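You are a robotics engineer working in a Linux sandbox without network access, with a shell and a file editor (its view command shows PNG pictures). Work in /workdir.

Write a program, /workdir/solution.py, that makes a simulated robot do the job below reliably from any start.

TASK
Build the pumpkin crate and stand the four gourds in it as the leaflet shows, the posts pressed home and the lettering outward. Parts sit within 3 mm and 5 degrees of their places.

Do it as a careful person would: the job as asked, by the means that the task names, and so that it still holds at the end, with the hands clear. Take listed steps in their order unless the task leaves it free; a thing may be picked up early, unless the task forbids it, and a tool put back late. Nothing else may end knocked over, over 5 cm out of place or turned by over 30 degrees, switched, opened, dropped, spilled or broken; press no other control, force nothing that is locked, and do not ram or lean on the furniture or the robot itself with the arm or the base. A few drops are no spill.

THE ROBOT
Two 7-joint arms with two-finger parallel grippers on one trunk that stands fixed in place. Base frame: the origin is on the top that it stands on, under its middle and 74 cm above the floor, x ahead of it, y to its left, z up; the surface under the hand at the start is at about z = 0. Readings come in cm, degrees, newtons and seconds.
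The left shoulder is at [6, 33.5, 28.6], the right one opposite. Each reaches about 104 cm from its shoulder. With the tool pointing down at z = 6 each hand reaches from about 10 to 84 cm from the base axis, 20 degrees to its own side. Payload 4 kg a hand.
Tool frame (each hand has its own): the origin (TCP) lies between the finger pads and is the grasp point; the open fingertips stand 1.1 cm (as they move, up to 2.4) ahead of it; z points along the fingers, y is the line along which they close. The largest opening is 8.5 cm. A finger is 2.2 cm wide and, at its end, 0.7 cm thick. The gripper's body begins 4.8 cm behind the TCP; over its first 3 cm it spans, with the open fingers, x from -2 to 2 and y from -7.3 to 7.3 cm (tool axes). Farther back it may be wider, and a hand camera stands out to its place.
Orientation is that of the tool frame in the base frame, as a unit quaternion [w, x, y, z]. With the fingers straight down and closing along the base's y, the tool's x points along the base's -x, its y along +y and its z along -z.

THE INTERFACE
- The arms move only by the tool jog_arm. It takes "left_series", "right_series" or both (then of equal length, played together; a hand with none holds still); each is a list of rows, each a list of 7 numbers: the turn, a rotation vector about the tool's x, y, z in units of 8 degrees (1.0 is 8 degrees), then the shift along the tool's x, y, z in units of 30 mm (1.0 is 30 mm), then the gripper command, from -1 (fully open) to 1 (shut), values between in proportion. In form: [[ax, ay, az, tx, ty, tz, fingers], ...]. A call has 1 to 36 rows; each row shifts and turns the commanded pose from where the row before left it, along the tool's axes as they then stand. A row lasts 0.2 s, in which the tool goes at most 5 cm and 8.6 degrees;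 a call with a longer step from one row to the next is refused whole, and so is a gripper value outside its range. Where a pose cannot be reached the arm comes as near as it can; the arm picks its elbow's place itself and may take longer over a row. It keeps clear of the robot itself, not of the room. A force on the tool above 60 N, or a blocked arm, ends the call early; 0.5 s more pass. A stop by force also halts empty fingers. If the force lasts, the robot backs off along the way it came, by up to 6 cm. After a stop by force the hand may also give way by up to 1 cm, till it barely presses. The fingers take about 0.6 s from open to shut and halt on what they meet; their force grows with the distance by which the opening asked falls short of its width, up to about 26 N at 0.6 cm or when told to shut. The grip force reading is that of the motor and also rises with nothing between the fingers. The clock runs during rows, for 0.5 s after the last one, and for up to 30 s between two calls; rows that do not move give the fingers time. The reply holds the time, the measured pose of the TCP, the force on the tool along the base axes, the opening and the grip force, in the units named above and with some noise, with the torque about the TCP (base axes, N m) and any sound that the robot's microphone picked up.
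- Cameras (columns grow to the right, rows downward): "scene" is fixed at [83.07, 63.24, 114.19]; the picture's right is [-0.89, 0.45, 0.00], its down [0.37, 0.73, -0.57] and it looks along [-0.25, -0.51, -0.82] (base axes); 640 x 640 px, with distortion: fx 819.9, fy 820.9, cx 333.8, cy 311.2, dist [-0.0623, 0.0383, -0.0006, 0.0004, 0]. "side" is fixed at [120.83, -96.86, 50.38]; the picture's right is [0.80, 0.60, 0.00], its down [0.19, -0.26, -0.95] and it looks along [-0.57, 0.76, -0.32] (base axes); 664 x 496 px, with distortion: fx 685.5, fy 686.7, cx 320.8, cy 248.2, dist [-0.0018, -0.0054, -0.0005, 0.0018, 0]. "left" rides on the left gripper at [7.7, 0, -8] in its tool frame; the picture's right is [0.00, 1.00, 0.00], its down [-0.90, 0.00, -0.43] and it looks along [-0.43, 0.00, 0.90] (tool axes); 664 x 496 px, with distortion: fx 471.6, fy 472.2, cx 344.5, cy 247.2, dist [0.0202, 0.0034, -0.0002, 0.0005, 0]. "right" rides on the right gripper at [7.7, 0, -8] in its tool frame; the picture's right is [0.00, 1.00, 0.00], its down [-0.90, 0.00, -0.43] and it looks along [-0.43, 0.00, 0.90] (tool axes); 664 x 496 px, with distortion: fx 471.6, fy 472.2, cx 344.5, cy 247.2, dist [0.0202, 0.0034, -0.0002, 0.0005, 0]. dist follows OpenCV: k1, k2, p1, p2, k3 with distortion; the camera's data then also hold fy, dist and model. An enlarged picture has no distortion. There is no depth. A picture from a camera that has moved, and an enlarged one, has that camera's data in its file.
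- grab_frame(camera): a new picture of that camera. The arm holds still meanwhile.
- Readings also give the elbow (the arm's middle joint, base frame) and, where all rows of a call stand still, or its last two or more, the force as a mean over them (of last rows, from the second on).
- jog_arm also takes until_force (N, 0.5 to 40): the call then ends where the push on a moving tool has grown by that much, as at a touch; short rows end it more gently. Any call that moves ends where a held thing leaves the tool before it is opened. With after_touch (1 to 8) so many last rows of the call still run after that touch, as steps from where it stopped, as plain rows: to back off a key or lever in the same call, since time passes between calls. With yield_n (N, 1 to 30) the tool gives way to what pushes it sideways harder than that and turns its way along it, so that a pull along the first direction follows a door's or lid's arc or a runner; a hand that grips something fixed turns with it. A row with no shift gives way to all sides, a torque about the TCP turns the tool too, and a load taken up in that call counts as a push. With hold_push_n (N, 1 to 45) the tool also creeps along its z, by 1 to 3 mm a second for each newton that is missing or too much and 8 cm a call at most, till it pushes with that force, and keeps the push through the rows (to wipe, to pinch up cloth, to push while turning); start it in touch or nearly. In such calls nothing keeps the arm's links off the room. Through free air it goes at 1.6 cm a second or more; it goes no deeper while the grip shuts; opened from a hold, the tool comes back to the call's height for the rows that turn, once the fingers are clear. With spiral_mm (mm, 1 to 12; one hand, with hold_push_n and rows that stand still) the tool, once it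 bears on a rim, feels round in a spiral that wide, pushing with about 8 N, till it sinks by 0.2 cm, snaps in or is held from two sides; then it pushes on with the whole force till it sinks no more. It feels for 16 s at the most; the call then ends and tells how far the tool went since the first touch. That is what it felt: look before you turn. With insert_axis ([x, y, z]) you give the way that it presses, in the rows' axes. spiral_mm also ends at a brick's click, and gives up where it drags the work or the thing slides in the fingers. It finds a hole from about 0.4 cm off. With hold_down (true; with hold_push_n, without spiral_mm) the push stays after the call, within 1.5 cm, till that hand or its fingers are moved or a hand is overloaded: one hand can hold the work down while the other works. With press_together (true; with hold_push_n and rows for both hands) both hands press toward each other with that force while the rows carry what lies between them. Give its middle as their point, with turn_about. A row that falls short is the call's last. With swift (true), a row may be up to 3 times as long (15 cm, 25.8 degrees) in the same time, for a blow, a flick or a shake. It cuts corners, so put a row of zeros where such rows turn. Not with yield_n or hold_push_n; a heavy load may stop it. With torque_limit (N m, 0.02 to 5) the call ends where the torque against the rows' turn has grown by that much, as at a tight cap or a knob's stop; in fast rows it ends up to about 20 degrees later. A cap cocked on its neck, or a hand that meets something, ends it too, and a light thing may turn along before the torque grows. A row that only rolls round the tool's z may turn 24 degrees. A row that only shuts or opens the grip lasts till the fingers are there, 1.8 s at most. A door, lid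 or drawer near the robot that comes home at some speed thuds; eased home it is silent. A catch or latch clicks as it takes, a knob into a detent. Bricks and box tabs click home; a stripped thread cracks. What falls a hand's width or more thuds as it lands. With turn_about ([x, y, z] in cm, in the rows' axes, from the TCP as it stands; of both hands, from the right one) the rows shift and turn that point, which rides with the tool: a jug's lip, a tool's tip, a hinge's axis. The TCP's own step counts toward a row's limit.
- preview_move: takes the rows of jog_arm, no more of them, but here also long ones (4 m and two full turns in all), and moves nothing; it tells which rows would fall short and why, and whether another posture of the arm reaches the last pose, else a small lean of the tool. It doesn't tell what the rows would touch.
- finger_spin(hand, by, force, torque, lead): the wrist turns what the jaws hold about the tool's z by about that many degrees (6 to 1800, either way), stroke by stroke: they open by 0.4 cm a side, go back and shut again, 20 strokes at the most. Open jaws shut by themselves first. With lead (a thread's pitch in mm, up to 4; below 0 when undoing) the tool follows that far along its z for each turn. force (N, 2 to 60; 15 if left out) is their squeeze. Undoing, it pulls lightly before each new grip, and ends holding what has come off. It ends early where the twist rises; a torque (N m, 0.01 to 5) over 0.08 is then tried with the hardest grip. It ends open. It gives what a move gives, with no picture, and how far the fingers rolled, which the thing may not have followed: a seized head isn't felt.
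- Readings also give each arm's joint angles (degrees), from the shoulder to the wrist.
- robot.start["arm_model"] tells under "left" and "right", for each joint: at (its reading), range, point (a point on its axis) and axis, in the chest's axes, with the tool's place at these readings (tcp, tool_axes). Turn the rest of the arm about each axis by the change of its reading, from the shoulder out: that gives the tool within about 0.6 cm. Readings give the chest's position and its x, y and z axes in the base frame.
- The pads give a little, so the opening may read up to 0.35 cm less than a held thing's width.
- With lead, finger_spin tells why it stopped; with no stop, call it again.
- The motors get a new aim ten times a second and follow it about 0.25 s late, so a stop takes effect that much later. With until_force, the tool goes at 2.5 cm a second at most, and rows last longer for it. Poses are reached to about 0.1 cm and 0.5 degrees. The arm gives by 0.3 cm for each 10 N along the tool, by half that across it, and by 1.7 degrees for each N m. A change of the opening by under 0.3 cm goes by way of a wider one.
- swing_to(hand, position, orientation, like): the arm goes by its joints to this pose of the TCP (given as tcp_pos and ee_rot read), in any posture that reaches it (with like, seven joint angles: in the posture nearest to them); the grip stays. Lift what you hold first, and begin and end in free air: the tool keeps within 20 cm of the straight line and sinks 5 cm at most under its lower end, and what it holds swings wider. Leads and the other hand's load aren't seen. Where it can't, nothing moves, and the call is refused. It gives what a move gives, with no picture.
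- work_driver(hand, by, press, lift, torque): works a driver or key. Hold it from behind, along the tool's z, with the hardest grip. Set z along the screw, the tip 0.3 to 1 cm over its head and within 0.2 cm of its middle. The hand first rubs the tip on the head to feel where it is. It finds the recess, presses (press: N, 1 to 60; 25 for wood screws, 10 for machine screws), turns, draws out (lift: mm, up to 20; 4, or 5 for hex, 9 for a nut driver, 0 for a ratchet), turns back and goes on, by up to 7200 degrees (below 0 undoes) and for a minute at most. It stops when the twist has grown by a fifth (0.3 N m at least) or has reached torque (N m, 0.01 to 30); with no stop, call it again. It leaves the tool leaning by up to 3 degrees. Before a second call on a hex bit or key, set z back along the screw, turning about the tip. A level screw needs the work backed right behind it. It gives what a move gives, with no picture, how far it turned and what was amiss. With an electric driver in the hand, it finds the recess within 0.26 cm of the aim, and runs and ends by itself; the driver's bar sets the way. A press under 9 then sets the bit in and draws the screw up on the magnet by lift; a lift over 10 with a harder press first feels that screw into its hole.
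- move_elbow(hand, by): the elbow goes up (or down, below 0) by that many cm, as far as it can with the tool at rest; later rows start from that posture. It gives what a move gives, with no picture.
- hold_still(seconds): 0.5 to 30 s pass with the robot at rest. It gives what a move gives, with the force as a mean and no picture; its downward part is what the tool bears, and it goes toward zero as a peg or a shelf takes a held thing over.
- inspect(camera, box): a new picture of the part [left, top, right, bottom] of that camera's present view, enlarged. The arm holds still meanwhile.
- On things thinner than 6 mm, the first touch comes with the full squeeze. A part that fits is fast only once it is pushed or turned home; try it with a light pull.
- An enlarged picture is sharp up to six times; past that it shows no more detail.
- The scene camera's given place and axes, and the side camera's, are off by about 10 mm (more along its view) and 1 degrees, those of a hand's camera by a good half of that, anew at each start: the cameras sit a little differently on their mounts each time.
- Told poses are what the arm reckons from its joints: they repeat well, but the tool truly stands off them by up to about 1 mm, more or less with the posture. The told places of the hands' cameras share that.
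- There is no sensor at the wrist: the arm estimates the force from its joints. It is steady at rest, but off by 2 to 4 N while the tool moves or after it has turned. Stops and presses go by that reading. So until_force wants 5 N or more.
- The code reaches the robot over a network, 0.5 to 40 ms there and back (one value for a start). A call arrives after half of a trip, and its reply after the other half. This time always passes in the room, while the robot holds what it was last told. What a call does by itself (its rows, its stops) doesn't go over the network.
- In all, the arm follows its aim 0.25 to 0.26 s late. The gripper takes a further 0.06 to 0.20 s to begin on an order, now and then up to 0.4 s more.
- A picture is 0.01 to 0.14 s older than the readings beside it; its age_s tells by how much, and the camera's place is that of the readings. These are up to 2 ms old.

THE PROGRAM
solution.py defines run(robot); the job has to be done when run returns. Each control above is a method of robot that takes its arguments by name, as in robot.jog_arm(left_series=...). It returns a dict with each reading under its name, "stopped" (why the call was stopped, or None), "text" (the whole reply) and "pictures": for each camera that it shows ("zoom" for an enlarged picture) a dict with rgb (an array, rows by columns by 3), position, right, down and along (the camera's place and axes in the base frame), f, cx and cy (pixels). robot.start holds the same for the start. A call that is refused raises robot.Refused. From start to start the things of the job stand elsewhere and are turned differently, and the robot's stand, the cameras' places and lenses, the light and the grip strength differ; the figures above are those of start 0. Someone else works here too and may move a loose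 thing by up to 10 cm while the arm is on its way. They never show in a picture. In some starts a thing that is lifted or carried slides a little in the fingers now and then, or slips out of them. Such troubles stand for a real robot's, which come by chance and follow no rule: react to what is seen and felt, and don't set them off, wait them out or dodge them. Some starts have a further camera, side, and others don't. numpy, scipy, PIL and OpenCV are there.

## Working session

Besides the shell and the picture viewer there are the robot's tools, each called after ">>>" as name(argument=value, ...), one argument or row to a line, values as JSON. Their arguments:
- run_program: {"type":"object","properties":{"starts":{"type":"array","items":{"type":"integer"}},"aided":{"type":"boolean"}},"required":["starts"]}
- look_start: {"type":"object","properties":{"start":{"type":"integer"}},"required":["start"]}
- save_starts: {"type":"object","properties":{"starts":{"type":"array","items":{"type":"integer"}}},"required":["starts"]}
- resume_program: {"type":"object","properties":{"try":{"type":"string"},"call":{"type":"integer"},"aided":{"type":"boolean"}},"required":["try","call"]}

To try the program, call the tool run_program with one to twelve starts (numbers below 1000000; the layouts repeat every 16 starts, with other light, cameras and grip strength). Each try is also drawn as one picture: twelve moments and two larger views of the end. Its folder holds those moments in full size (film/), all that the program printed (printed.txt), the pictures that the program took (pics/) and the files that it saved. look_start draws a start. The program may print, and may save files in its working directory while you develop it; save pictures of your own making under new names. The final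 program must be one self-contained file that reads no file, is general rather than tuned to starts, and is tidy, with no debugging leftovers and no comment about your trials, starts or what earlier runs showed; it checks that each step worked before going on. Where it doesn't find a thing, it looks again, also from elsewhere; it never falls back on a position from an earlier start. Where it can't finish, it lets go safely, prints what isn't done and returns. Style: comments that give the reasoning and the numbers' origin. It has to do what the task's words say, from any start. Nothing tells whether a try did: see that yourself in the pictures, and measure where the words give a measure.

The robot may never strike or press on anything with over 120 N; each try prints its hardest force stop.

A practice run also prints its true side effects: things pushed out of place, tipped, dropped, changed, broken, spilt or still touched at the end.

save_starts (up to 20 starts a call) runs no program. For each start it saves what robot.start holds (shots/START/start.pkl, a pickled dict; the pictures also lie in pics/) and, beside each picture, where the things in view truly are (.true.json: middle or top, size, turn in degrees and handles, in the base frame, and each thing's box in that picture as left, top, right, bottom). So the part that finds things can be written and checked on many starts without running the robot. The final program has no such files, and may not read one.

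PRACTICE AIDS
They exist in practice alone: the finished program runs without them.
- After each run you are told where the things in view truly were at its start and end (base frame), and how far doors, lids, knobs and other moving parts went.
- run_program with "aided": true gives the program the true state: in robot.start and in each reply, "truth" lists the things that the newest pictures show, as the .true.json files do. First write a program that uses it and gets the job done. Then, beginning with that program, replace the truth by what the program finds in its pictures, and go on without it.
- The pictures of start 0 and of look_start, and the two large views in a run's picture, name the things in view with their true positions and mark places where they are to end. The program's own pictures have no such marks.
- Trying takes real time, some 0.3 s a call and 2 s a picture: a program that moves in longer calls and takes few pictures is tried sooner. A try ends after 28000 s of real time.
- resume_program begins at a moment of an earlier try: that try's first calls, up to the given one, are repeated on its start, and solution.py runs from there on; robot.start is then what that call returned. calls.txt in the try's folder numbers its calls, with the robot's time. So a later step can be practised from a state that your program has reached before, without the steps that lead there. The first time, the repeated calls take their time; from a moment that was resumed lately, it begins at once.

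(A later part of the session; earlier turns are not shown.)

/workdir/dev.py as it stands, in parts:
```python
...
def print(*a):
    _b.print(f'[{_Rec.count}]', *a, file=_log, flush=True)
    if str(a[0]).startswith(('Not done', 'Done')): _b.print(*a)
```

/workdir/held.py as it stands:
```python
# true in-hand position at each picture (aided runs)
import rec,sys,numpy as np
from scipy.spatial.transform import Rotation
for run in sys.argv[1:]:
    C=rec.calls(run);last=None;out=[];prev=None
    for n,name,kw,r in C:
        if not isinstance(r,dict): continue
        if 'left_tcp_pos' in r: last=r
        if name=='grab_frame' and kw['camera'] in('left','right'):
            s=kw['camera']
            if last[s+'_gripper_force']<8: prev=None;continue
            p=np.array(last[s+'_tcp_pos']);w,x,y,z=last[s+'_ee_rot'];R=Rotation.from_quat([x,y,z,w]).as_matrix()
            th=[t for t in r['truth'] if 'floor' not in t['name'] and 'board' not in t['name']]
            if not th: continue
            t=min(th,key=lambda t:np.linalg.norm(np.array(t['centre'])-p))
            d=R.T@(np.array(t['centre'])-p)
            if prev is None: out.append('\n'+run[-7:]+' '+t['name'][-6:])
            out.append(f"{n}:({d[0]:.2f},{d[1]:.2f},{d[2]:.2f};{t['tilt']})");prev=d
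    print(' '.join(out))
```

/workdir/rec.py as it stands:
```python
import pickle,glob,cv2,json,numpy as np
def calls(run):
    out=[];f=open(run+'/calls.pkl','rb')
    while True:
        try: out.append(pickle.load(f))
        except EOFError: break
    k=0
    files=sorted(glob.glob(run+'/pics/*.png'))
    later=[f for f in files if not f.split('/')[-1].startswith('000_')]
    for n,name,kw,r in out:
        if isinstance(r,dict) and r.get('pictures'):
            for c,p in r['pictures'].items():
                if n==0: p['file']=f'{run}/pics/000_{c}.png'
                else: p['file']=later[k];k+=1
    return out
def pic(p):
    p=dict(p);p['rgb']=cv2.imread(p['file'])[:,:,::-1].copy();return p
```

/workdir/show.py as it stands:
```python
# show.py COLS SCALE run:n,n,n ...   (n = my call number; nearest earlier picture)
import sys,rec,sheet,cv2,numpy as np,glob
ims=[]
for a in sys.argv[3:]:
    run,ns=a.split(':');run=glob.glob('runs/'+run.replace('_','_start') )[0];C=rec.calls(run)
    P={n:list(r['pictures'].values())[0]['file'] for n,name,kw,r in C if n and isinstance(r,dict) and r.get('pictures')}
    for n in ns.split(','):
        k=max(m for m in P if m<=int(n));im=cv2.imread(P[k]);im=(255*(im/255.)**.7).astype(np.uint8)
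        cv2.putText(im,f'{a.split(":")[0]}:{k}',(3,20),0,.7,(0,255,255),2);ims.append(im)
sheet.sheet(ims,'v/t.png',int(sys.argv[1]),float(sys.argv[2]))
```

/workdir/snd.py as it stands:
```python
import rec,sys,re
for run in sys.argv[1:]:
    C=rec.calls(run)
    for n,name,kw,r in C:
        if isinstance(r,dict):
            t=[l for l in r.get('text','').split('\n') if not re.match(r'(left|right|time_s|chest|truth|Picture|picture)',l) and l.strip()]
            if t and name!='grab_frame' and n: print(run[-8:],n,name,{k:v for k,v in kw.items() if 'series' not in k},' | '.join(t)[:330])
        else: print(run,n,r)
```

>>> run_program(
  starts=[0,1,2,3,4,5,8,11],
  aided=true,
)

```text
start 0: the program ran to its end; ended at 500 s after 322 calls; force stops 0; side effects: none; picture: runs/008_start0/film.png
truly, at the start (base frame, cm): crate floor middle [47.4, -0.5, 0.9], turned 83.0 degrees; plain slat middle [64.3, -31.2, 2.0], turned 80.0 degrees; lettered slat middle [54.5, -29.5, 2.0], turned 80.0 degrees; crate end panel middle [44.6, -27.8, 3.5], turned 80.0 degrees; plain slat middle [59.4, -30.4, 2.0], turned 80.0 degrees; lettered slat middle [49.6, -28.7, 2.0], turned 80.0 degrees; crate end panel middle [39.7, -27.0, 3.5], turned 80.0 degrees; resin gourd middle [50.7, 20.4, 6.0], turned 87.0 degrees; resin gourd middle [51.2, 29.4, 6.0], turned 157.0 degrees; resin gourd middle [42.2, 20.9, 6.0], turned -133.0 degrees; resin gourd middle [42.7, 29.9, 6.0], turned -63.0 degrees; grooved corner post middle [65.2, 19.6, 4.6], turned 87.0 degrees; grooved corner post middle [65.7, 28.6, 4.6], turned 87.0 degrees; grooved corner post middle [58.7, 19.9, 4.6], turned 87.0 degrees; grooved corner post middle [59.2, 28.9, 4.6], turned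 87.0 degrees; slotted slat board middle [52.0, -29.1, 0.8], turned 80.0 degrees
truly, at the end (base frame, cm): crate floor middle [47.3, -0.9, 0.9], turned 83.0 degrees; plain slat middle [41.6, -0.1, 3.3], turned 83.0 degrees; lettered slat middle [41.6, -0.1, 6.3], turned -97.0 degrees; crate end panel middle [48.5, 8.8, 4.8], turned -7.0 degrees; plain slat middle [53.1, -1.6, 3.3], turned 83.0 degrees; lettered slat middle [53.0, -1.6, 6.3], turned 83.0 degrees; crate end panel middle [46.0, -10.6, 4.8], turned -7.0 degrees; resin gourd middle [50.7, 20.4, 6.0], turned 87.0 degrees; resin gourd middle [51.2, 29.4, 6.0], turned 157.0 degrees; resin gourd middle [42.2, 20.9, 6.0], turned -133.0 degrees; resin gourd middle [42.7, 29.9, 6.0], turned -63.0 degrees; grooved corner post middle [54.3, 8.1, 4.6], turned 83.0 degrees; grooved corner post middle [42.8, 9.6, 4.6], turned 82.0 degrees; grooved corner post middle [51.8, -11.3, 4.6], turned 83.0 degrees; grooved corner post middle [40.3, -9.9, 4.6], turned 82.0 degrees; crate post board middle [53.4, 24.8, 0.9], turned 87.0 degrees
Not done: a gourd is not between the fingers

start 1: the program ran to its end; ended at 480 s after 303 calls; force stops 0; side effects: none; picture: runs/008_start1/film.png
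truly, at the start (base frame, cm): crate floor middle [46.2, -0.5, 0.9], turned 102.0 degrees; plain slat middle [63.6, -26.4, 2.0], turned 91.0 degrees; lettered slat middle [53.6, -26.6, 2.0], turned 91.0 degrees; crate end panel middle [43.6, -26.8, 3.5], turned 91.0 degrees; plain slat middle [58.6, -26.5, 2.0], turned 91.0 degrees; lettered slat middle [48.6, -26.7, 2.0], turned 91.0 degrees; crate end panel middle [38.6, -26.9, 3.5], turned 91.0 degrees; resin gourd middle [48.5, 20.0, 6.0], turned 90.0 degrees; resin gourd middle [48.5, 29.0, 6.0], turned 160.0 degrees; resin gourd middle [40.0, 20.0, 6.0], turned -130.0 degrees; resin gourd middle [40.0, 29.0, 6.0], turned -60.0 degrees; grooved corner post middle [63.0, 20.0, 4.6], turned 90.0 degrees; grooved corner post middle [63.0, 29.0, 4.6], turned 90.0 degrees; grooved corner post middle [56.5, 20.0, 4.6], turned 90.0 degrees; grooved corner post middle [56.5, 29.0, 4.6], turned 90.0 degrees; slotted slat board middle [51.1, -26.6, 0.8], turned 91.0 degrees
truly, at the end (base frame, cm): crate floor middle [46.1, -0.8, 0.9], turned 102.0 degrees; plain slat middle [40.5, -2.0, 3.3], turned 102.0 degrees; lettered slat middle [40.5, -2.0, 6.3], turned -78.0 degrees; crate end panel middle [44.1, 8.8, 4.8], turned 12.0 degrees; plain slat middle [51.8, 0.5, 3.3], turned 102.0 degrees; lettered slat middle [51.8, 0.4, 6.3], turned 102.0 degrees; crate end panel middle [48.2, -10.3, 4.8], turned 12.0 degrees; resin gourd middle [48.5, 20.0, 6.0], turned 90.0 degrees; resin gourd middle [48.5, 29.0, 6.0], turned 160.0 degrees; resin gourd middle [40.0, 20.0, 6.0], turned -130.0 degrees; resin gourd middle [40.0, 29.0, 6.0], turned -60.0 degrees; grooved corner post middle [49.7, 10.0, 4.6], turned 103.0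 degrees; grooved corner post middle [38.4, 7.6, 4.6], turned 102.0 degrees; grooved corner post middle [53.9, -9.2, 4.6], turned 102.0 degrees; grooved corner post middle [42.5, -11.6, 4.6], turned 102.0 degrees; crate post board middle [51.0, 24.5, 0.9], turned 90.0 degrees
Not done: a gourd is not between the fingers

start 2: the program ran to its end; ended at 431 s after 272 calls; force stops 0; side effects: none; picture: runs/008_start2/film.png
truly, at the start (base frame, cm): crate floor middle [43.0, -5.2, 0.9], turned 81.0 degrees; plain slat middle [58.1, -31.3, 2.0], turned 90.0 degrees; lettered slat middle [48.1, -31.2, 2.0], turned 90.0 degrees; crate end panel middle [38.1, -31.2, 3.5], turned 90.0 degrees; plain slat middle [53.1, -31.2, 2.0], turned 90.0 degrees; lettered slat middle [43.1, -31.2, 2.0], turned 90.0 degrees; crate end panel middle [33.1, -31.2, 3.5], turned 90.0 degrees; resin gourd middle [44.4, 19.6, 6.0], turned 90.0 degrees; resin gourd middle [44.4, 28.6, 6.0], turned 160.0 degrees; resin gourd middle [35.9, 19.6, 6.0], turned -130.0 degrees; resin gourd middle [35.8, 28.6, 6.0], turned -60.0 degrees; grooved corner post middle [58.9, 19.7, 4.6], turned 90.0 degrees; grooved corner post middle [58.8, 28.7, 4.6], turned 90.0 degrees; grooved corner post middle [52.4, 19.7, 4.6], turned 90.0 degrees; grooved corner post middle [52.3, 28.7, 4.6], turned 90.0 degrees; slotted slat board middle [45.6, -31.2, 0.8], turned 90.0 degrees
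truly, at the end (base frame, cm): crate floor middle [42.9, -5.3, 0.9], turned 81.0 degrees; plain slat middle [37.2, -4.3, 3.3], turned 81.0 degrees; lettered slat middle [37.1, -4.4, 6.3], turned -99.0 degrees; crate end panel middle [44.4, 4.4, 4.8], turned -9.0 degrees; plain slat middle [48.6, -6.1, 3.3], turned 81.0 degrees; lettered slat middle [43.1, -31.2, 2.0], turned 90.0 degrees; crate end panel middle [41.4, -15.0, 4.8], turned -9.0 degrees; resin gourd middle [44.4, 19.6, 6.0], turned 90.0 degrees; resin gourd middle [44.4, 28.6, 6.0], turned 160.0 degrees; resin gourd middle [35.9, 19.6, 6.0], turned -130.0 degrees; resin gourd middle [35.8, 28.6, 6.0], turned -60.0 degrees; grooved corner post middle [50.1, 3.5, 4.6], turned 81.0 degrees; grooved corner post middle [38.7, 5.3, 4.6], turned 81.0 degrees; grooved corner post middle [47.1, -15.9, 4.6], turned 81.0 degrees; grooved corner post middle [35.6, -14.1, 4.6], turned 81.0 degrees; slotted slat board middle [45.7, -31.2, 0.8], turned 90.0 degrees
Not done: the right arm was stopped: stopped in row 11 (right hand): the arm was blocked (upper arm on something outside); the commanded pose is now the measured one

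start 3: the program ran to its end; ended at 440 s after 285 calls; force stops 0; side effects: none; picture: runs/008_start3/film.png
truly, at the start (base frame, cm): crate floor middle [47.9, 0.3, 0.9], turned 88.0 degrees; plain slat middle [63.7, -34.3, 2.0], turned 72.0 degrees; lettered slat middle [54.2, -31.2, 2.0], turned 72.0 degrees; crate end panel middle [44.7, -28.1, 3.5], turned 72.0 degrees; plain slat middle [58.9, -32.7, 2.0], turned 72.0 degrees; lettered slat middle [49.4, -29.6, 2.0], turned 72.0 degrees; crate end panel middle [39.9, -26.6, 3.5], turned 72.0 degrees; resin gourd middle [48.7, 20.5, 6.0], turned 98.0 degrees; resin gourd middle [47.5, 29.4, 6.0], turned 168.0 degrees; resin gourd middle [40.3, 19.4, 6.0], turned -122.0 degrees; resin gourd middle [39.1, 28.3, 6.0], turned -52.0 degrees; grooved corner post middle [63.1, 22.4, 4.6], turned 98.0 degrees; grooved corner post middle [61.9, 31.3, 4.6], turned 98.0 degrees; grooved corner post middle [56.6, 21.6, 4.6], turned 98.0 degrees; grooved corner post middle [55.4, 30.5, 4.6], turned 98.0 degrees; slotted slat board middle [51.8, -30.4, 0.8], turned 72.0 degrees
truly, at the end (base frame, cm): crate floor middle [47.8, 0.0, 0.9], turned 89.0 degrees; plain slat middle [42.0, 0.2, 3.3], turned 88.0 degrees; lettered slat middle [42.0, 0.2, 6.3], turned -92.0 degrees; crate end panel middle [48.1, 9.8, 4.8], turned -2.0 degrees; plain slat middle [53.5, -0.1, 3.3], turned 89.0 degrees; lettered slat middle [49.2, -29.5, 2.0], turned 72.0 degrees; crate end panel middle [47.5, -9.7, 4.8], turned -1.0 degrees; resin gourd middle [51.8, 20.7, 6.0], turned 99.0 degrees; resin gourd middle [47.5, 29.4, 6.0], turned 168.0 degrees; resin gourd middle [40.3, 19.4, 6.0], turned -122.0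 degrees; resin gourd middle [39.1, 28.3, 6.0], turned -52.0 degrees; grooved corner post middle [53.8, 9.7, 4.6], turned 88.0 degrees; grooved corner post middle [42.2, 10.0, 4.6], turned 88.0 degrees; grooved corner post middle [53.3, -9.9, 4.6], turned 88.0 degrees; grooved corner post middle [41.7, -9.6, 4.6], turned 89.0 degrees; slotted slat board middle [51.6, -30.3, 0.8], turned 72.0 degrees
Not done: the right arm was stopped: stopped in row 2 (right hand): the held thing left the tool; the commanded pose is now the measured one

start 4: the program ran to its end; ended at 378 s after 238 calls; force stops 0; side effects: cr slat is still touched; cr end does not stay where it was left; cr post does not stay where it was left; cr post does not stay where it was left; picture: runs/008_start4/film.png
truly, at the start (base frame, cm): crate floor middle [39.2, 4.6, 0.9], turned 90.0 degrees; plain slat middle [59.9, -25.8, 2.0], turned 91.0 degrees; lettered slat middle [49.9, -25.9, 2.0], turned 91.0 degrees; crate end panel middle [39.9, -26.1, 3.5], turned 91.0 degrees; plain slat middle [54.9, -25.9, 2.0], turned 91.0 degrees; lettered slat middle [44.9, -26.0, 2.0], turned 91.0 degrees; crate end panel middle [34.9, -26.1, 3.5], turned 91.0 degrees; resin gourd middle [46.8, 25.0, 6.0], turned 102.0 degrees; resin gourd middle [44.9, 33.9, 6.0], turned 172.0 degrees; resin gourd middle [38.5, 23.3, 6.0], turned -118.0 degrees; resin gourd middle [36.6, 32.1, 6.0], turned -48.0 degrees; grooved corner post middle [61.0, 28.1, 4.6], turned 102.0 degrees; grooved corner post middle [59.1, 36.9, 4.6], turned 102.0 degrees; grooved corner post middle [54.6, 26.8, 4.6], turned 102.0 degrees; grooved corner post middle [52.7, 35.6, 4.6], turned 102.0 degrees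; crate post board middle [48.3, 30.0, 0.9], turned 102.0 degrees
truly, at the end (base frame, cm): crate floor middle [37.0, 4.8, 3.2], turned 93.0 degrees; plain slat middle [32.9, 4.4, 9.8], turned 91.0 degrees; lettered slat middle [49.9, -25.9, 2.0], turned 91.0 degrees; crate end panel middle [37.6, 14.5, 7.2], turned 3.0 degrees; plain slat middle [54.9, -25.9, 2.0], turned 91.0 degrees; lettered slat middle [44.9, -26.0, 2.0], turned 91.0 degrees; crate end panel middle [38.6, -5.1, 6.7], turned 4.0 degrees; resin gourd middle [53.6, 27.6, 6.0], turned 104.0 degrees; resin gourd middle [44.9, 33.9, 6.0], turned 172.0 degrees; resin gourd middle [38.5, 23.3, 6.0], turned -118.0 degrees; resin gourd middle [36.5, 32.1, 6.0], turned -48.0 degrees; grooved corner post middle [43.0, 14.8, 5.4], turned 93.0 degrees; grooved corner post middle [31.9, 14.2, 8.6], turned 93.0 degrees; grooved corner post middle [44.1, -4.7, 4.9], turned 94.0 degrees; grooved corner post middle [33.0, -5.4, 8.1], turned 90.0 degrees; crate leaflet middle [16.8, 4.4, 13.3], turned 89.0 degrees
Not done: blocked

start 5: the program ran to its end; ended at 486 s after 311 calls; force stops 0; side effects: none; picture: runs/008_start5/film.png
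truly, at the start (base frame, cm): crate floor middle [44.8, -0.6, 0.9], turned 91.0 degrees; plain slat middle [63.5, -28.3, 2.0], turned 94.0 degrees; lettered slat middle [53.6, -29.1, 2.0], turned 94.0 degrees; crate end panel middle [43.6, -29.8, 3.5], turned 94.0 degrees; plain slat middle [58.5, -28.7, 2.0], turned 94.0 degrees; lettered slat middle [48.6, -29.4, 2.0], turned 94.0 degrees; crate end panel middle [38.6, -30.2, 3.5], turned 94.0 degrees; resin gourd middle [50.2, 20.0, 6.0], turned 93.0 degrees; resin gourd middle [49.7, 29.1, 6.0], turned 163.0 degrees; resin gourd middle [41.7, 19.7, 6.0], turned -127.0 degrees; resin gourd middle [41.2, 28.6, 6.0], turned -57.0 degrees; grooved corner post middle [64.6, 20.9, 4.6], turned 93.0 degrees; grooved corner post middle [64.1, 29.9, 4.6], turned 93.0 degrees; grooved corner post middle [58.1, 20.5, 4.6], turned 93.0 degrees; grooved corner post middle [57.6, 29.5, 4.6], turned 93.0 degrees; crate leaflet middle [18.7, -0.4, 13.3], turned 97.0 degrees
truly, at the end (base frame, cm): crate floor middle [44.7, -0.8, 0.9], turned 91.0 degrees; plain slat middle [38.9, -0.9, 3.3], turned 91.0 degrees; lettered slat middle [39.0, -0.9, 6.3], turned -89.0 degrees; crate end panel middle [44.6, 9.0, 4.8], turned 1.0 degrees; plain slat middle [50.6, -0.7, 3.3], turned 91.0 degrees; lettered slat middle [50.6, -0.8, 6.3], turned 91.0 degrees; crate end panel middle [44.9, -10.7, 4.8], turned 1.0 degrees; resin gourd middle [50.2, 20.0, 6.0], turned 93.0 degrees; resin gourd middle [49.7, 29.1, 6.0], turned 163.0 degrees; resin gourd middle [41.7, 19.7, 6.0], turned -127.0 degrees; resin gourd middle [41.2, 28.6, 6.0], turned -57.0 degrees; grooved corner post middle [50.4, 9.0, 4.6], turned 90.0 degrees; grooved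 corner post middle [38.8, 8.9, 4.6], turned 91.0 degrees; grooved corner post middle [50.7, -10.5, 4.6], turned 90.0 degrees; grooved corner post middle [39.1, -10.7, 4.6], turned 91.0 degrees; crate post board middle [52.4, 24.7, 0.9], turned 93.0 degrees
Not done: a gourd is not between the fingers

start 8: the program ran to its end; ended at 498 s after 315 calls; force stops 0; side effects: none; picture: runs/008_start8/film.png
truly, at the start (base frame, cm): crate floor middle [47.9, -10.1, 0.9], turned 96.0 degrees; plain slat middle [64.3, -34.6, 2.0], turned 96.0 degrees; lettered slat middle [54.3, -35.7, 2.0], turned 96.0 degrees; crate end panel middle [44.4, -36.7, 3.5], turned 96.0 degrees; plain slat middle [59.3, -35.1, 2.0], turned 96.0 degrees; lettered slat middle [49.3, -36.2, 2.0], turned 96.0 degrees; crate end panel middle [39.4, -37.2, 3.5], turned 96.0 degrees; resin gourd middle [50.3, 15.3, 6.0], turned 85.0 degrees; resin gourd middle [51.1, 24.3, 6.0], turned 155.0 degrees; resin gourd middle [41.9, 16.1, 6.0], turned -135.0 degrees; resin gourd middle [42.6, 25.0, 6.0], turned -65.0 degrees; grooved corner post middle [64.8, 14.2, 4.6], turned 85.0 degrees; grooved corner post middle [65.5, 23.1, 4.6], turned 85.0 degrees; grooved corner post middle [58.3, 14.7, 4.6], turned 85.0 degrees; grooved corner post middle [59.1, 23.7, 4.6], turned 85.0 degrees; slotted slat board middle [51.8, -35.9, 0.8], turned 96.0 degrees
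truly, at the end (base frame, cm): crate floor middle [47.9, -10.6, 0.9], turned 96.0 degrees; plain slat middle [42.1, -11.2, 3.3], turned 96.0 degrees; lettered slat middle [42.1, -11.2, 6.3], turned -84.0 degrees; crate end panel middle [46.8, -0.8, 4.8], turned 6.0 degrees; plain slat middle [53.7, -9.9, 3.3], turned 96.0 degrees; lettered slat middle [53.7, -10.0, 6.3], turned 96.0 degrees; crate end panel middle [49.0, -20.3, 4.8], turned 6.0 degrees; resin gourd middle [50.3, 15.3, 6.0], turned 85.0 degrees; resin gourd middle [51.1, 24.3, 6.0], turned 155.0 degrees; resin gourd middle [41.9, 16.1, 6.0], turned -135.0 degrees; resin gourd middle [42.6, 25.0, 6.0], turned -65.0 degrees; grooved corner post middle [52.6, -0.2, 4.6], turned 96.0 degrees; grooved corner post middle [41.1, -1.4, 4.6], turned 96.0 degrees; grooved corner post middle [54.7, -19.7, 4.6], turned 96.0 degrees; grooved corner post middle [43.2, -20.9, 4.6], turned 97.0 degrees; crate post board middle [53.2, 19.6, 0.9], turned 85.0 degrees
Not done: a gourd is not between the fingers

start 11: the program ran to its end; ended at 490 s after 310 calls; force stops 0; side effects: cr name is still touched; picture: runs/008_start11/film.png
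truly, at the start (base frame, cm): crate floor middle [45.2, 10.1, 0.9], turned 106.0 degrees; plain slat middle [64.2, -19.5, 2.0], turned 89.0 degrees; lettered slat middle [54.2, -19.3, 2.0], turned 89.0 degrees; crate end panel middle [44.2, -19.1, 3.5], turned 89.0 degrees; plain slat middle [59.2, -19.4, 2.0], turned 89.0 degrees; lettered slat middle [49.2, -19.2, 2.0], turned 89.0 degrees; crate end panel middle [39.2, -18.9, 3.5], turned 89.0 degrees; resin gourd middle [49.7, 30.4, 6.0], turned 92.0 degrees; resin gourd middle [49.3, 39.4, 6.0], turned 162.0 degrees; resin gourd middle [41.2, 30.1, 6.0], turned -128.0 degrees; resin gourd middle [40.8, 39.1, 6.0], turned -58.0 degrees; grooved corner post middle [64.1, 31.0, 4.6], turned 92.0 degrees; grooved corner post middle [63.8, 40.0, 4.6], turned 92.0 degrees; grooved corner post middle [57.6, 30.8, 4.6], turned 92.0 degrees; grooved corner post middle [57.3, 39.7, 4.6], turned 92.0 degrees; crate post board middle [52.0, 35.0, 0.9], turned 92.0 degrees
truly, at the end (base frame, cm): crate floor middle [44.7, 9.4, 4.8], turned 107.0 degrees; plain slat middle [39.4, 7.7, 7.7], turned 108.0 degrees; lettered slat middle [39.7, 7.8, 13.1], turned -73.0 degrees; crate end panel middle [42.1, 18.8, 8.7], turned 17.0 degrees; plain slat middle [50.4, 11.1, 6.8], turned 108.0 degrees; lettered slat middle [49.1, -19.2, 2.0], turned 89.0 degrees; crate end panel middle [48.0, 0.1, 8.7], turned 18.0 degrees; resin gourd middle [49.7, 30.4, 6.0], turned 92.0 degrees; resin gourd middle [49.3, 39.4, 6.0], turned 162.0 degrees; resin gourd middle [41.2, 30.1, 6.0], turned -128.0 degrees; resin gourd middle [40.8, 39.1, 6.0], turned -58.0 degrees; grooved corner post middle [47.5, 20.6, 8.1], turned 107.0 degrees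; grooved corner post middle [36.5, 17.1, 9.0], turned 107.0 degrees; grooved corner post middle [53.4, 1.9, 8.1], turned 107.0 degrees; grooved corner post middle [42.4, -1.6, 9.0], turned 107.0 degrees; crate leaflet middle [18.6, 3.3, 13.3], turned 94.0 degrees
Not done: blocked
```

```bash
cd /workdir
python held.py runs/008_start* | python -c "
import sys,re,numpy as np
for l in sys.stdin:
    m=re.findall(r'(\d+):\(([-\d.]+),([-\d.]+),([-\d.]+);(\d+)\)',l)
    if not m: continue
    a=np.array(m,float);d=np.abs(a[:,1:4]-a[0,1:4]).max()
    if d>.25: print(l.strip())
"; python snd.py runs/008_start* | grep -v "force on the tool changed\|heard: snap$" | cut -c1-250
```

```text
_start0  panel 124:(-0.09,-0.00,2.22;0) 127:(-0.09,-0.03,2.21;0) 129:(-0.04,0.04,2.17;0) 131:(0.03,0.03,2.19;0) 135:(0.04,0.05,2.17;5) 141:(0.11,0.03,2.57;3)
_start0  panel 157:(0.00,-0.01,2.30;0) 160:(0.00,-0.02,3.29;0) 162:(-0.00,0.05,3.29;0) 164:(0.06,0.02,3.25;0) 168:(0.11,0.08,3.28;5) 170:(0.02,0.00,3.33;5)
_start0 d slat 260:(-1.95,0.01,2.14;0) 263:(-1.93,-0.07,2.14;0) 265:(-2.02,-0.02,2.42;2) 267:(-1.95,0.07,2.37;3) 271:(-1.94,0.01,2.32;3) 276:(-1.97,0.04,2.30;3)
start11  panel 125:(0.05,-0.03,2.15;0) 128:(0.10,-0.01,3.59;2) 130:(-0.06,-0.07,4.11;2) 132:(-0.09,-0.14,4.06;2) 137:(-0.07,-0.16,4.01;5) 143:(-0.16,-0.14,4.07;5)
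start11 d slat 258:(-2.10,0.02,2.13;0) 261:(-2.13,-0.00,2.13;0) 263:(-1.94,-0.04,2.52;4) 265:(-1.84,-0.08,2.50;4) 269:(-1.95,-0.03,2.31;3) 272:(-1.94,-0.05,2.33;3) 275:(-1.93,-0.03,2.38;5) 277:(-1.93,-0.10,2.45;6) 281:(-1.88,-0.03,2.46;8) 287:(-1.89,-0.06,2.42;7) 290:(-1.90,-0.04,2.18;0) 292:(-1.93,-0.10,2.24;1) 296:(-1.94,-0.10,2.21;3) 305:(-1.96,-0.03,2.19;3) 308:(-1.93,-0.04,2.35;7) 310:(-1.92,-0.08,2.33;6)
_start4 n slat 189:(-2.00,-0.04,2.24;0) 192:(-1.12,-0.10,5.18;35) 194:(-1.14,-0.03,5.19;35) 196:(-1.18,-0.09,5.21;35) 200:(-1.67,-0.10,4.72;26) 204:(-1.84,-0.11,4.52;23) 207:(-2.14,-0.06,4.14;13) 209:(-2.04,-0.51,4.37;23) 213:(-2.11,-0.14,4.38;18) 217:(-2.14,-0.05,4.29;15) 220:(-2.19,-0.09,4.25;12) 222:(-2.24,-0.04,4.20;11) 227:(-2.15,-0.11,4.13;14) 233:(-2.23,-0.14,4.08;13) 236:(-2.26,-0.10,4.05;10) 238:(-2.14,-0.41,4.16;18)
8_start2 272 jog_arm {} the right upper arm leant on something, up to 65 N | hardest press of base, trunk or arm so far: 65 N | stops so far: 1 | stopped in row 11 (right hand): the arm was blocked (upper arm on something outside); the commanded pose
8_start3 285 jog_arm {} stopped in row 2 (right hand): the held thing left the tool; the commanded pose is now the measured one
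```

```bash
cd /workdir && for s in 4 11; do echo == $s; awk '/WALL/{buf=""} {buf=buf"\n"$0} END{print buf}' runs/008_start$s/log.txt | grep -v "held 0\|lifted" | cut -c1-130 | head -36; done; grep -c BLOCKED runs/008_start*/log.txt
```

```text
== 4

[179] WALL slat None [0.  5.8 0. ]
[184]    fit slat [ 0.02 -0.11  0.    0.    0.    0.09] 0.94 135
[187]    fit slat [ 0.   -0.04  0.    0.    0.   -0.05] 0.86 30
[188]    grip 0.61 [ 0.2 -1.4 -2. ]
[188]    off [ 0.04 -0.09 -0.04 -0.16  0.   -0.05]
[189]    fit slat [ 0.4   0.   -0.01  0.    0.36  0.12] 0.79 19
[192]    fit slat [-0.36  0.04  0.41 -0.    0.04  0.07] 0.43 13
[194]    fit slat [ 0.16  0.03  0.27  0.   -0.29  0.49] 0.42 13
[194]    crate [-0.04  0.02 -0.16] 0.93 341 [0.01 0.01 0.04]
[196]    fit slat [ 0.21  0.04  0.41 -0.   -0.67  0.11] 0.58 18
[196]    crate [0.03 0.01 0.04] 0.92 542 [0.   0.   0.02]
[198]     lower [ 0.05 -0.69  5.84  0.08  0.08 -0.1 ] [-0.9  0.9  0.2] True 
[198]     touched [ 0.06 -0.69  6.8   0.08  0.   -0.1 ]
[200]    crate [-0.02 -0.03  0.07] 0.91 167 [0.01 0.01 0.04]
[200]    fit slat [ 0.08  0.05  0.51 -0.   -0.08 -0.11] 0.79 23
[202]     align 2 0.033 [ 0.02 -0.    0.01 -0.01 -0.29  0.17]
[203]     far end in [-0.07 -0.   -0.02 -0.02 -0.03 -0.17] [-1.4  0.1  0.1] [ 0.02 -0.09  0.05]
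[204]    crate [-0.01  0.02  0.03] 0.9 151 [0.01 0.01 0.04]
[205]     near end in [ 0.05  0.02  0.12  0.    0.24 -0.09] [-0.9  0.   1.2] [ 0.14 -0.19  0.05]
[206]     lower [-0.07  0.03  4.86  0.08 -0.   -0.03] [-0.5  1.1 -0.2] True 
[206]    BLOCKED
[207]    fit slat [ 0.19 -0.1  -0.88  0.   -1.    0.62] 0.47 14
[209]    crate [ 0.3  -0.35 -0.54] 0.14 31 [0.01 0.02 0.1 ]
[211]     lower [ 0.   -0.79  5.4  -0.24  0.    0.37] [-0.8  0.9  1.3] False 
[211]     touched [ 0.   -0.79  6.8  -0.24  0.    0.37]
[213]    crate [0.24 0.02 0.87] 0.9 150 [0.01 0.01 0.04]
[213]    fit slat [ 0.13  0.   -0.05  0.    0.12  0.2 ] 0.73 22
[215]     align 2 0.016 [-0.01  0.    0.07  0.04  0.28  0.09]
[216]     far end in [ 0.02  0.02 -0.03  0.05 -0.28  0.07] [-1.1  2.3 -0.9] [-0.05  0.08 -0.01]
[217]    crate [-0.09  0.1  -0.13] 0.94 132 [0.01 0.01 0.05]
[218]     near end in [ 0.07 -0.01  0.48 -0.16 -0.08  0.07] [-2.8 -2.   9.8] [ 0.23 -0.07  0.05]
[219]     lower [-0.02 -0.1   6.27 -0.17 -0.4   0.21] [ 1.2  1.6 -1.5] True pop
[219]    BLOCKED
[220]    fit slat [ 0.28 -0.03 -0.33 -0.    1.17 -0.29] 0.1 2
[222]    crate [-0.11 -0.02  0.17] 0.9 190 [0.   0.01 0.04]
== 11

[244] WALL slat teal [0.  5.8 3. ]
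[249]    fit slat [-0.04 -0.02  0.    0.    0.    0.22] 0.95 139
[249]    lettering {np.float64(-1.0): np.float32(0.91396785), np.float64(1.0): np.float32(0.2791078)}
[253]    fit slat [-0.02  0.05  0.    0.    0.   -0.06] 0.98 143
[256]    fit slat [ 0.   -0.05  0.    0.    0.   -0.31] 0.93 65
[257]    grip 0.6 [-1.3  1.9  0.6]
[257]    off [ 0.02 -0.08  0.07 -0.16 -0.   -0.33]
[258]    fit slat [ 0.48 -0.04  0.1   0.   -0.1   0.04] 0.89 42
[261]    fit slat [-0.02 -0.03  0.01 -0.    0.65  0.01] 1.0 53
[263]    fit slat [ 0.05 -0.05 -0.18  0.    0.32  0.03] 0.93 52
[263]    crate [-0.11  0.03  0.08] 0.94 285 [0.01 0.01 0.05]
[265]    fit slat [ 0.39 -0.03  0.71 -0.   -2.62  0.16] 0.79 42
[265]    crate [ 0.06 -0.03 -0.24] 0.83 436 [0.01 0.   0.03]
[267]     lower [ 0.15 -0.67  4.   -0.09 -0.07 -0.02] [ 0.1 -0.7  0.5] True 
[267]     touched [ 0.14 -0.67  3.8  -0.09 -0.   -0.02]
[269]    crate [ 0.   -0.01  0.04] 0.84 160 [0.01 0.01 0.05]
[269]    fit slat [ 0.18 -0.02  1.36  0.    0.35  0.08] 0.82 42
[270]     align 1 0.031 [-0.03  0.03  0.    0.1   0.34  0.06]
[271]     far end in [ 0.04 -0.04 -0.05  0.18 -0.43  0.03] [-1.4  2.4  0. ] [ 0.11 -0.12 -0.08]
[272]    crate [-0.04  0.    0.1 ] 0.86 152 [0.01 0.01 0.05]
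[273]     near end in [-0.1  -0.03  0.22  0.34 -0.96  0.26] [-2.4 -4.3  5.1] [0.39 0.02 0.13]
[274]     lower [-0.2   0.02  2.05  0.32  0.02  0.16] [ 0.7 -0.1 -3.3] True 
[274]    BLOCKED
[275]    fit slat [ 0.02 -0.05  0.46  0.    0.55  0.15] 0.91 49
[277]    crate [ 0.19 -0.38  0.96] 0.12 25 [0.01 0.02 0.09]
[279]     lower [ 0.18 -0.71  2.28 -0.37 -0.21 -0.41] [-2.1  0.  -2.4] False 
[279]     touched [ 0.16 -0.7   3.8  -0.37 -0.   -0.41]
[281]    crate [ 0.31 -0.06  0.14] 0.33 59 [0.01 0.01 0.07]
[281]    fit slat [ 0.14 -0.02 -0.04 -0.    0.78 -0.08] 0.67 34
[285]     align 4 0.03 [ 0.01  0.   -0.04  0.08  0.3   0.07]
[286]     far end in [ 0.27 -0.04  0.24 -0.04 -0.52  0.  ] [-2.2  1.4  1.8] [ 0.03 -0.1   0.17]
[287]    crate [ 0.19 -0.08 -0.03] 0.85 129 [0.01 0.01 0.05]
[288]     near end in [ 0.14 -0.12  0.32 -0.07 -0.21  0.  ] [-1.   0.5  3.1] [ 0.17 -0.21  0.11]
[289]     lower [-0.24  0.02  1.47 -0.14 -0.12  0.04] [ 0.2  0.9 -0.8] True 
[289]    BLOCKED
runs/008_start0/log.txt:0
runs/008_start1/log.txt:0
runs/008_start11/log.txt:3
runs/008_start2/log.txt:0
runs/008_start3/log.txt:0
runs/008_start4/log.txt:3
runs/008_start5/log.txt:0
runs/008_start8/log.txt:0
```

```bash
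cd /workdir && python show.py 4 0.72 008_11:265,269,272,275 008_4:192 008_0:322 008_3:284 008_2:271; tail -4 runs/008_start0/log.txt; tail -7 runs/008_start2/log.txt | cut -c1-200; python - <<'E'
import rec
C=rec.calls('/workdir/runs/008_start2')
for n,name,kw,r in C[255:]:
    if name=='jog_arm': print(n,r['right_tcp_pos'],r['right_ee_rot'],r['right_elbow'],r['right_joint angles'])
E
```

```text
[319]    fit gourd [-0.01 -0.09  0.    0.    0.   -0.  ] 0.62 37
[322]    fit gourd [ 0.04 -0.01  0.    0.    0.   -0.  ] 0.35 18
[322] Not done: a gourd is not between the fingers
[322] real time 702
[265]     near end in [-0.01  0.01 -0.   -0.26  0.22  0.06] [-0.7  0.   1.1] [ 0.08  0.01 -0.08]
[266]     lower [-0.12  0.05  0.77 -0.26  0.22  0.04] [ 1.7 -0.7  0.2] False 
[267]     lower [-0.06 -0.02 -0.03 -0.25  0.06  0.04] [-0.9 -0.6  0.3] True 
[270]    fit slat [-0.02  0.03  0.07 -0.06  0.09 -0.01] 1.0 67
[270] WALL slat teal [ 0.  -5.8  3. ]
[272] Not done: the right arm was stopped: stopped in row 11 (right hand): the arm was blocked (upper arm on something outside); the commanded pose is now the measured one
[272] real time 593
256 [37.5, -2.35, 14.28] [0.0, 0.761, 0.649, 0.0] [39.49, -32.52, 54.11] [2.7, 53.6, -76.2, 100.4, 54.9, 72.8, -12.0]
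258 [38.21, -2.46, 13.92] [0.0, 0.761, 0.649, 0.0] [39.7, -32.61, 53.7] [2.5, 54.1, -75.6, 99.8, 55.3, 72.7, -11.1]
259 [38.26, -2.45, 12.26] [0.0, 0.761, 0.649, 0.0] [40.19, -32.19, 53.21] [3.0, 55.1, -73.9, 100.9, 56.7, 70.6, -11.9]
260 [37.44, -2.36, 13.25] [-0.016, 0.76, 0.649, 0.018] [39.5, -33.6, 54.0] [0.7, 53.6, -75.8, 103.5, 56.3, 68.0, -12.7]
262 [37.49, -2.34, 13.1] [-0.016, 0.76, 0.649, 0.018] [39.5, -33.6, 54.0] [0.8, 53.6, -75.5, 103.5, 56.4, 67.7, -12.7]
263 [37.46, -2.58, 12.22] [-0.016, 0.76, 0.649, 0.018] [39.71, -33.61, 53.79] [0.7, 54.1, -74.7, 104.5, 57.2, 66.5, -13.2]
265 [37.43, -2.44, 11.35] [0.003, 0.76, 0.65, 0.0] [40.0, -31.7, 53.29] [3.9, 54.8, -72.4, 102.6, 57.0, 68.7, -13.5]
266 [37.41, -2.43, 9.22] [0.003, 0.76, 0.65, 0.0] [40.91, -31.2, 52.0] [4.5, 56.9, -71.1, 103.8, 59.7, 67.1, -15.3]
267 [37.49, -2.39, 8.43] [0.002, 0.76, 0.65, 0.001] [41.1, -30.99, 51.71] [4.8, 57.4, -70.2, 104.2, 60.5, 66.0, -15.7]
268 [37.45, -2.41, 8.43] [0.002, 0.76, 0.65, 0.001] [41.09, -30.99, 51.81] [4.8, 57.4, -70.2, 104.3, 60.5, 65.9, -15.7]
269 [37.48, -2.45, 17.43] [0.001, 0.76, 0.649, 0.001] [37.88, -32.9, 56.01] [2.0, 50.2, -77.3, 98.1, 51.0, 75.1, -9.2]
271 [37.48, -2.45, 17.42] [0.002, 0.76, 0.649, 0.0] [37.88, -32.9, 56.01] [2.0, 50.2, -77.3, 98.1, 51.0, 75.1, -9.2]
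272 [50.78, -32.33, 19.46] [-0.149, 0.693, 0.689, 0.15] [27.61, -66.0, 43.3] [-55.0, 70.4, -98.6, 93.9, 51.6, 80.4, 48.4]
```

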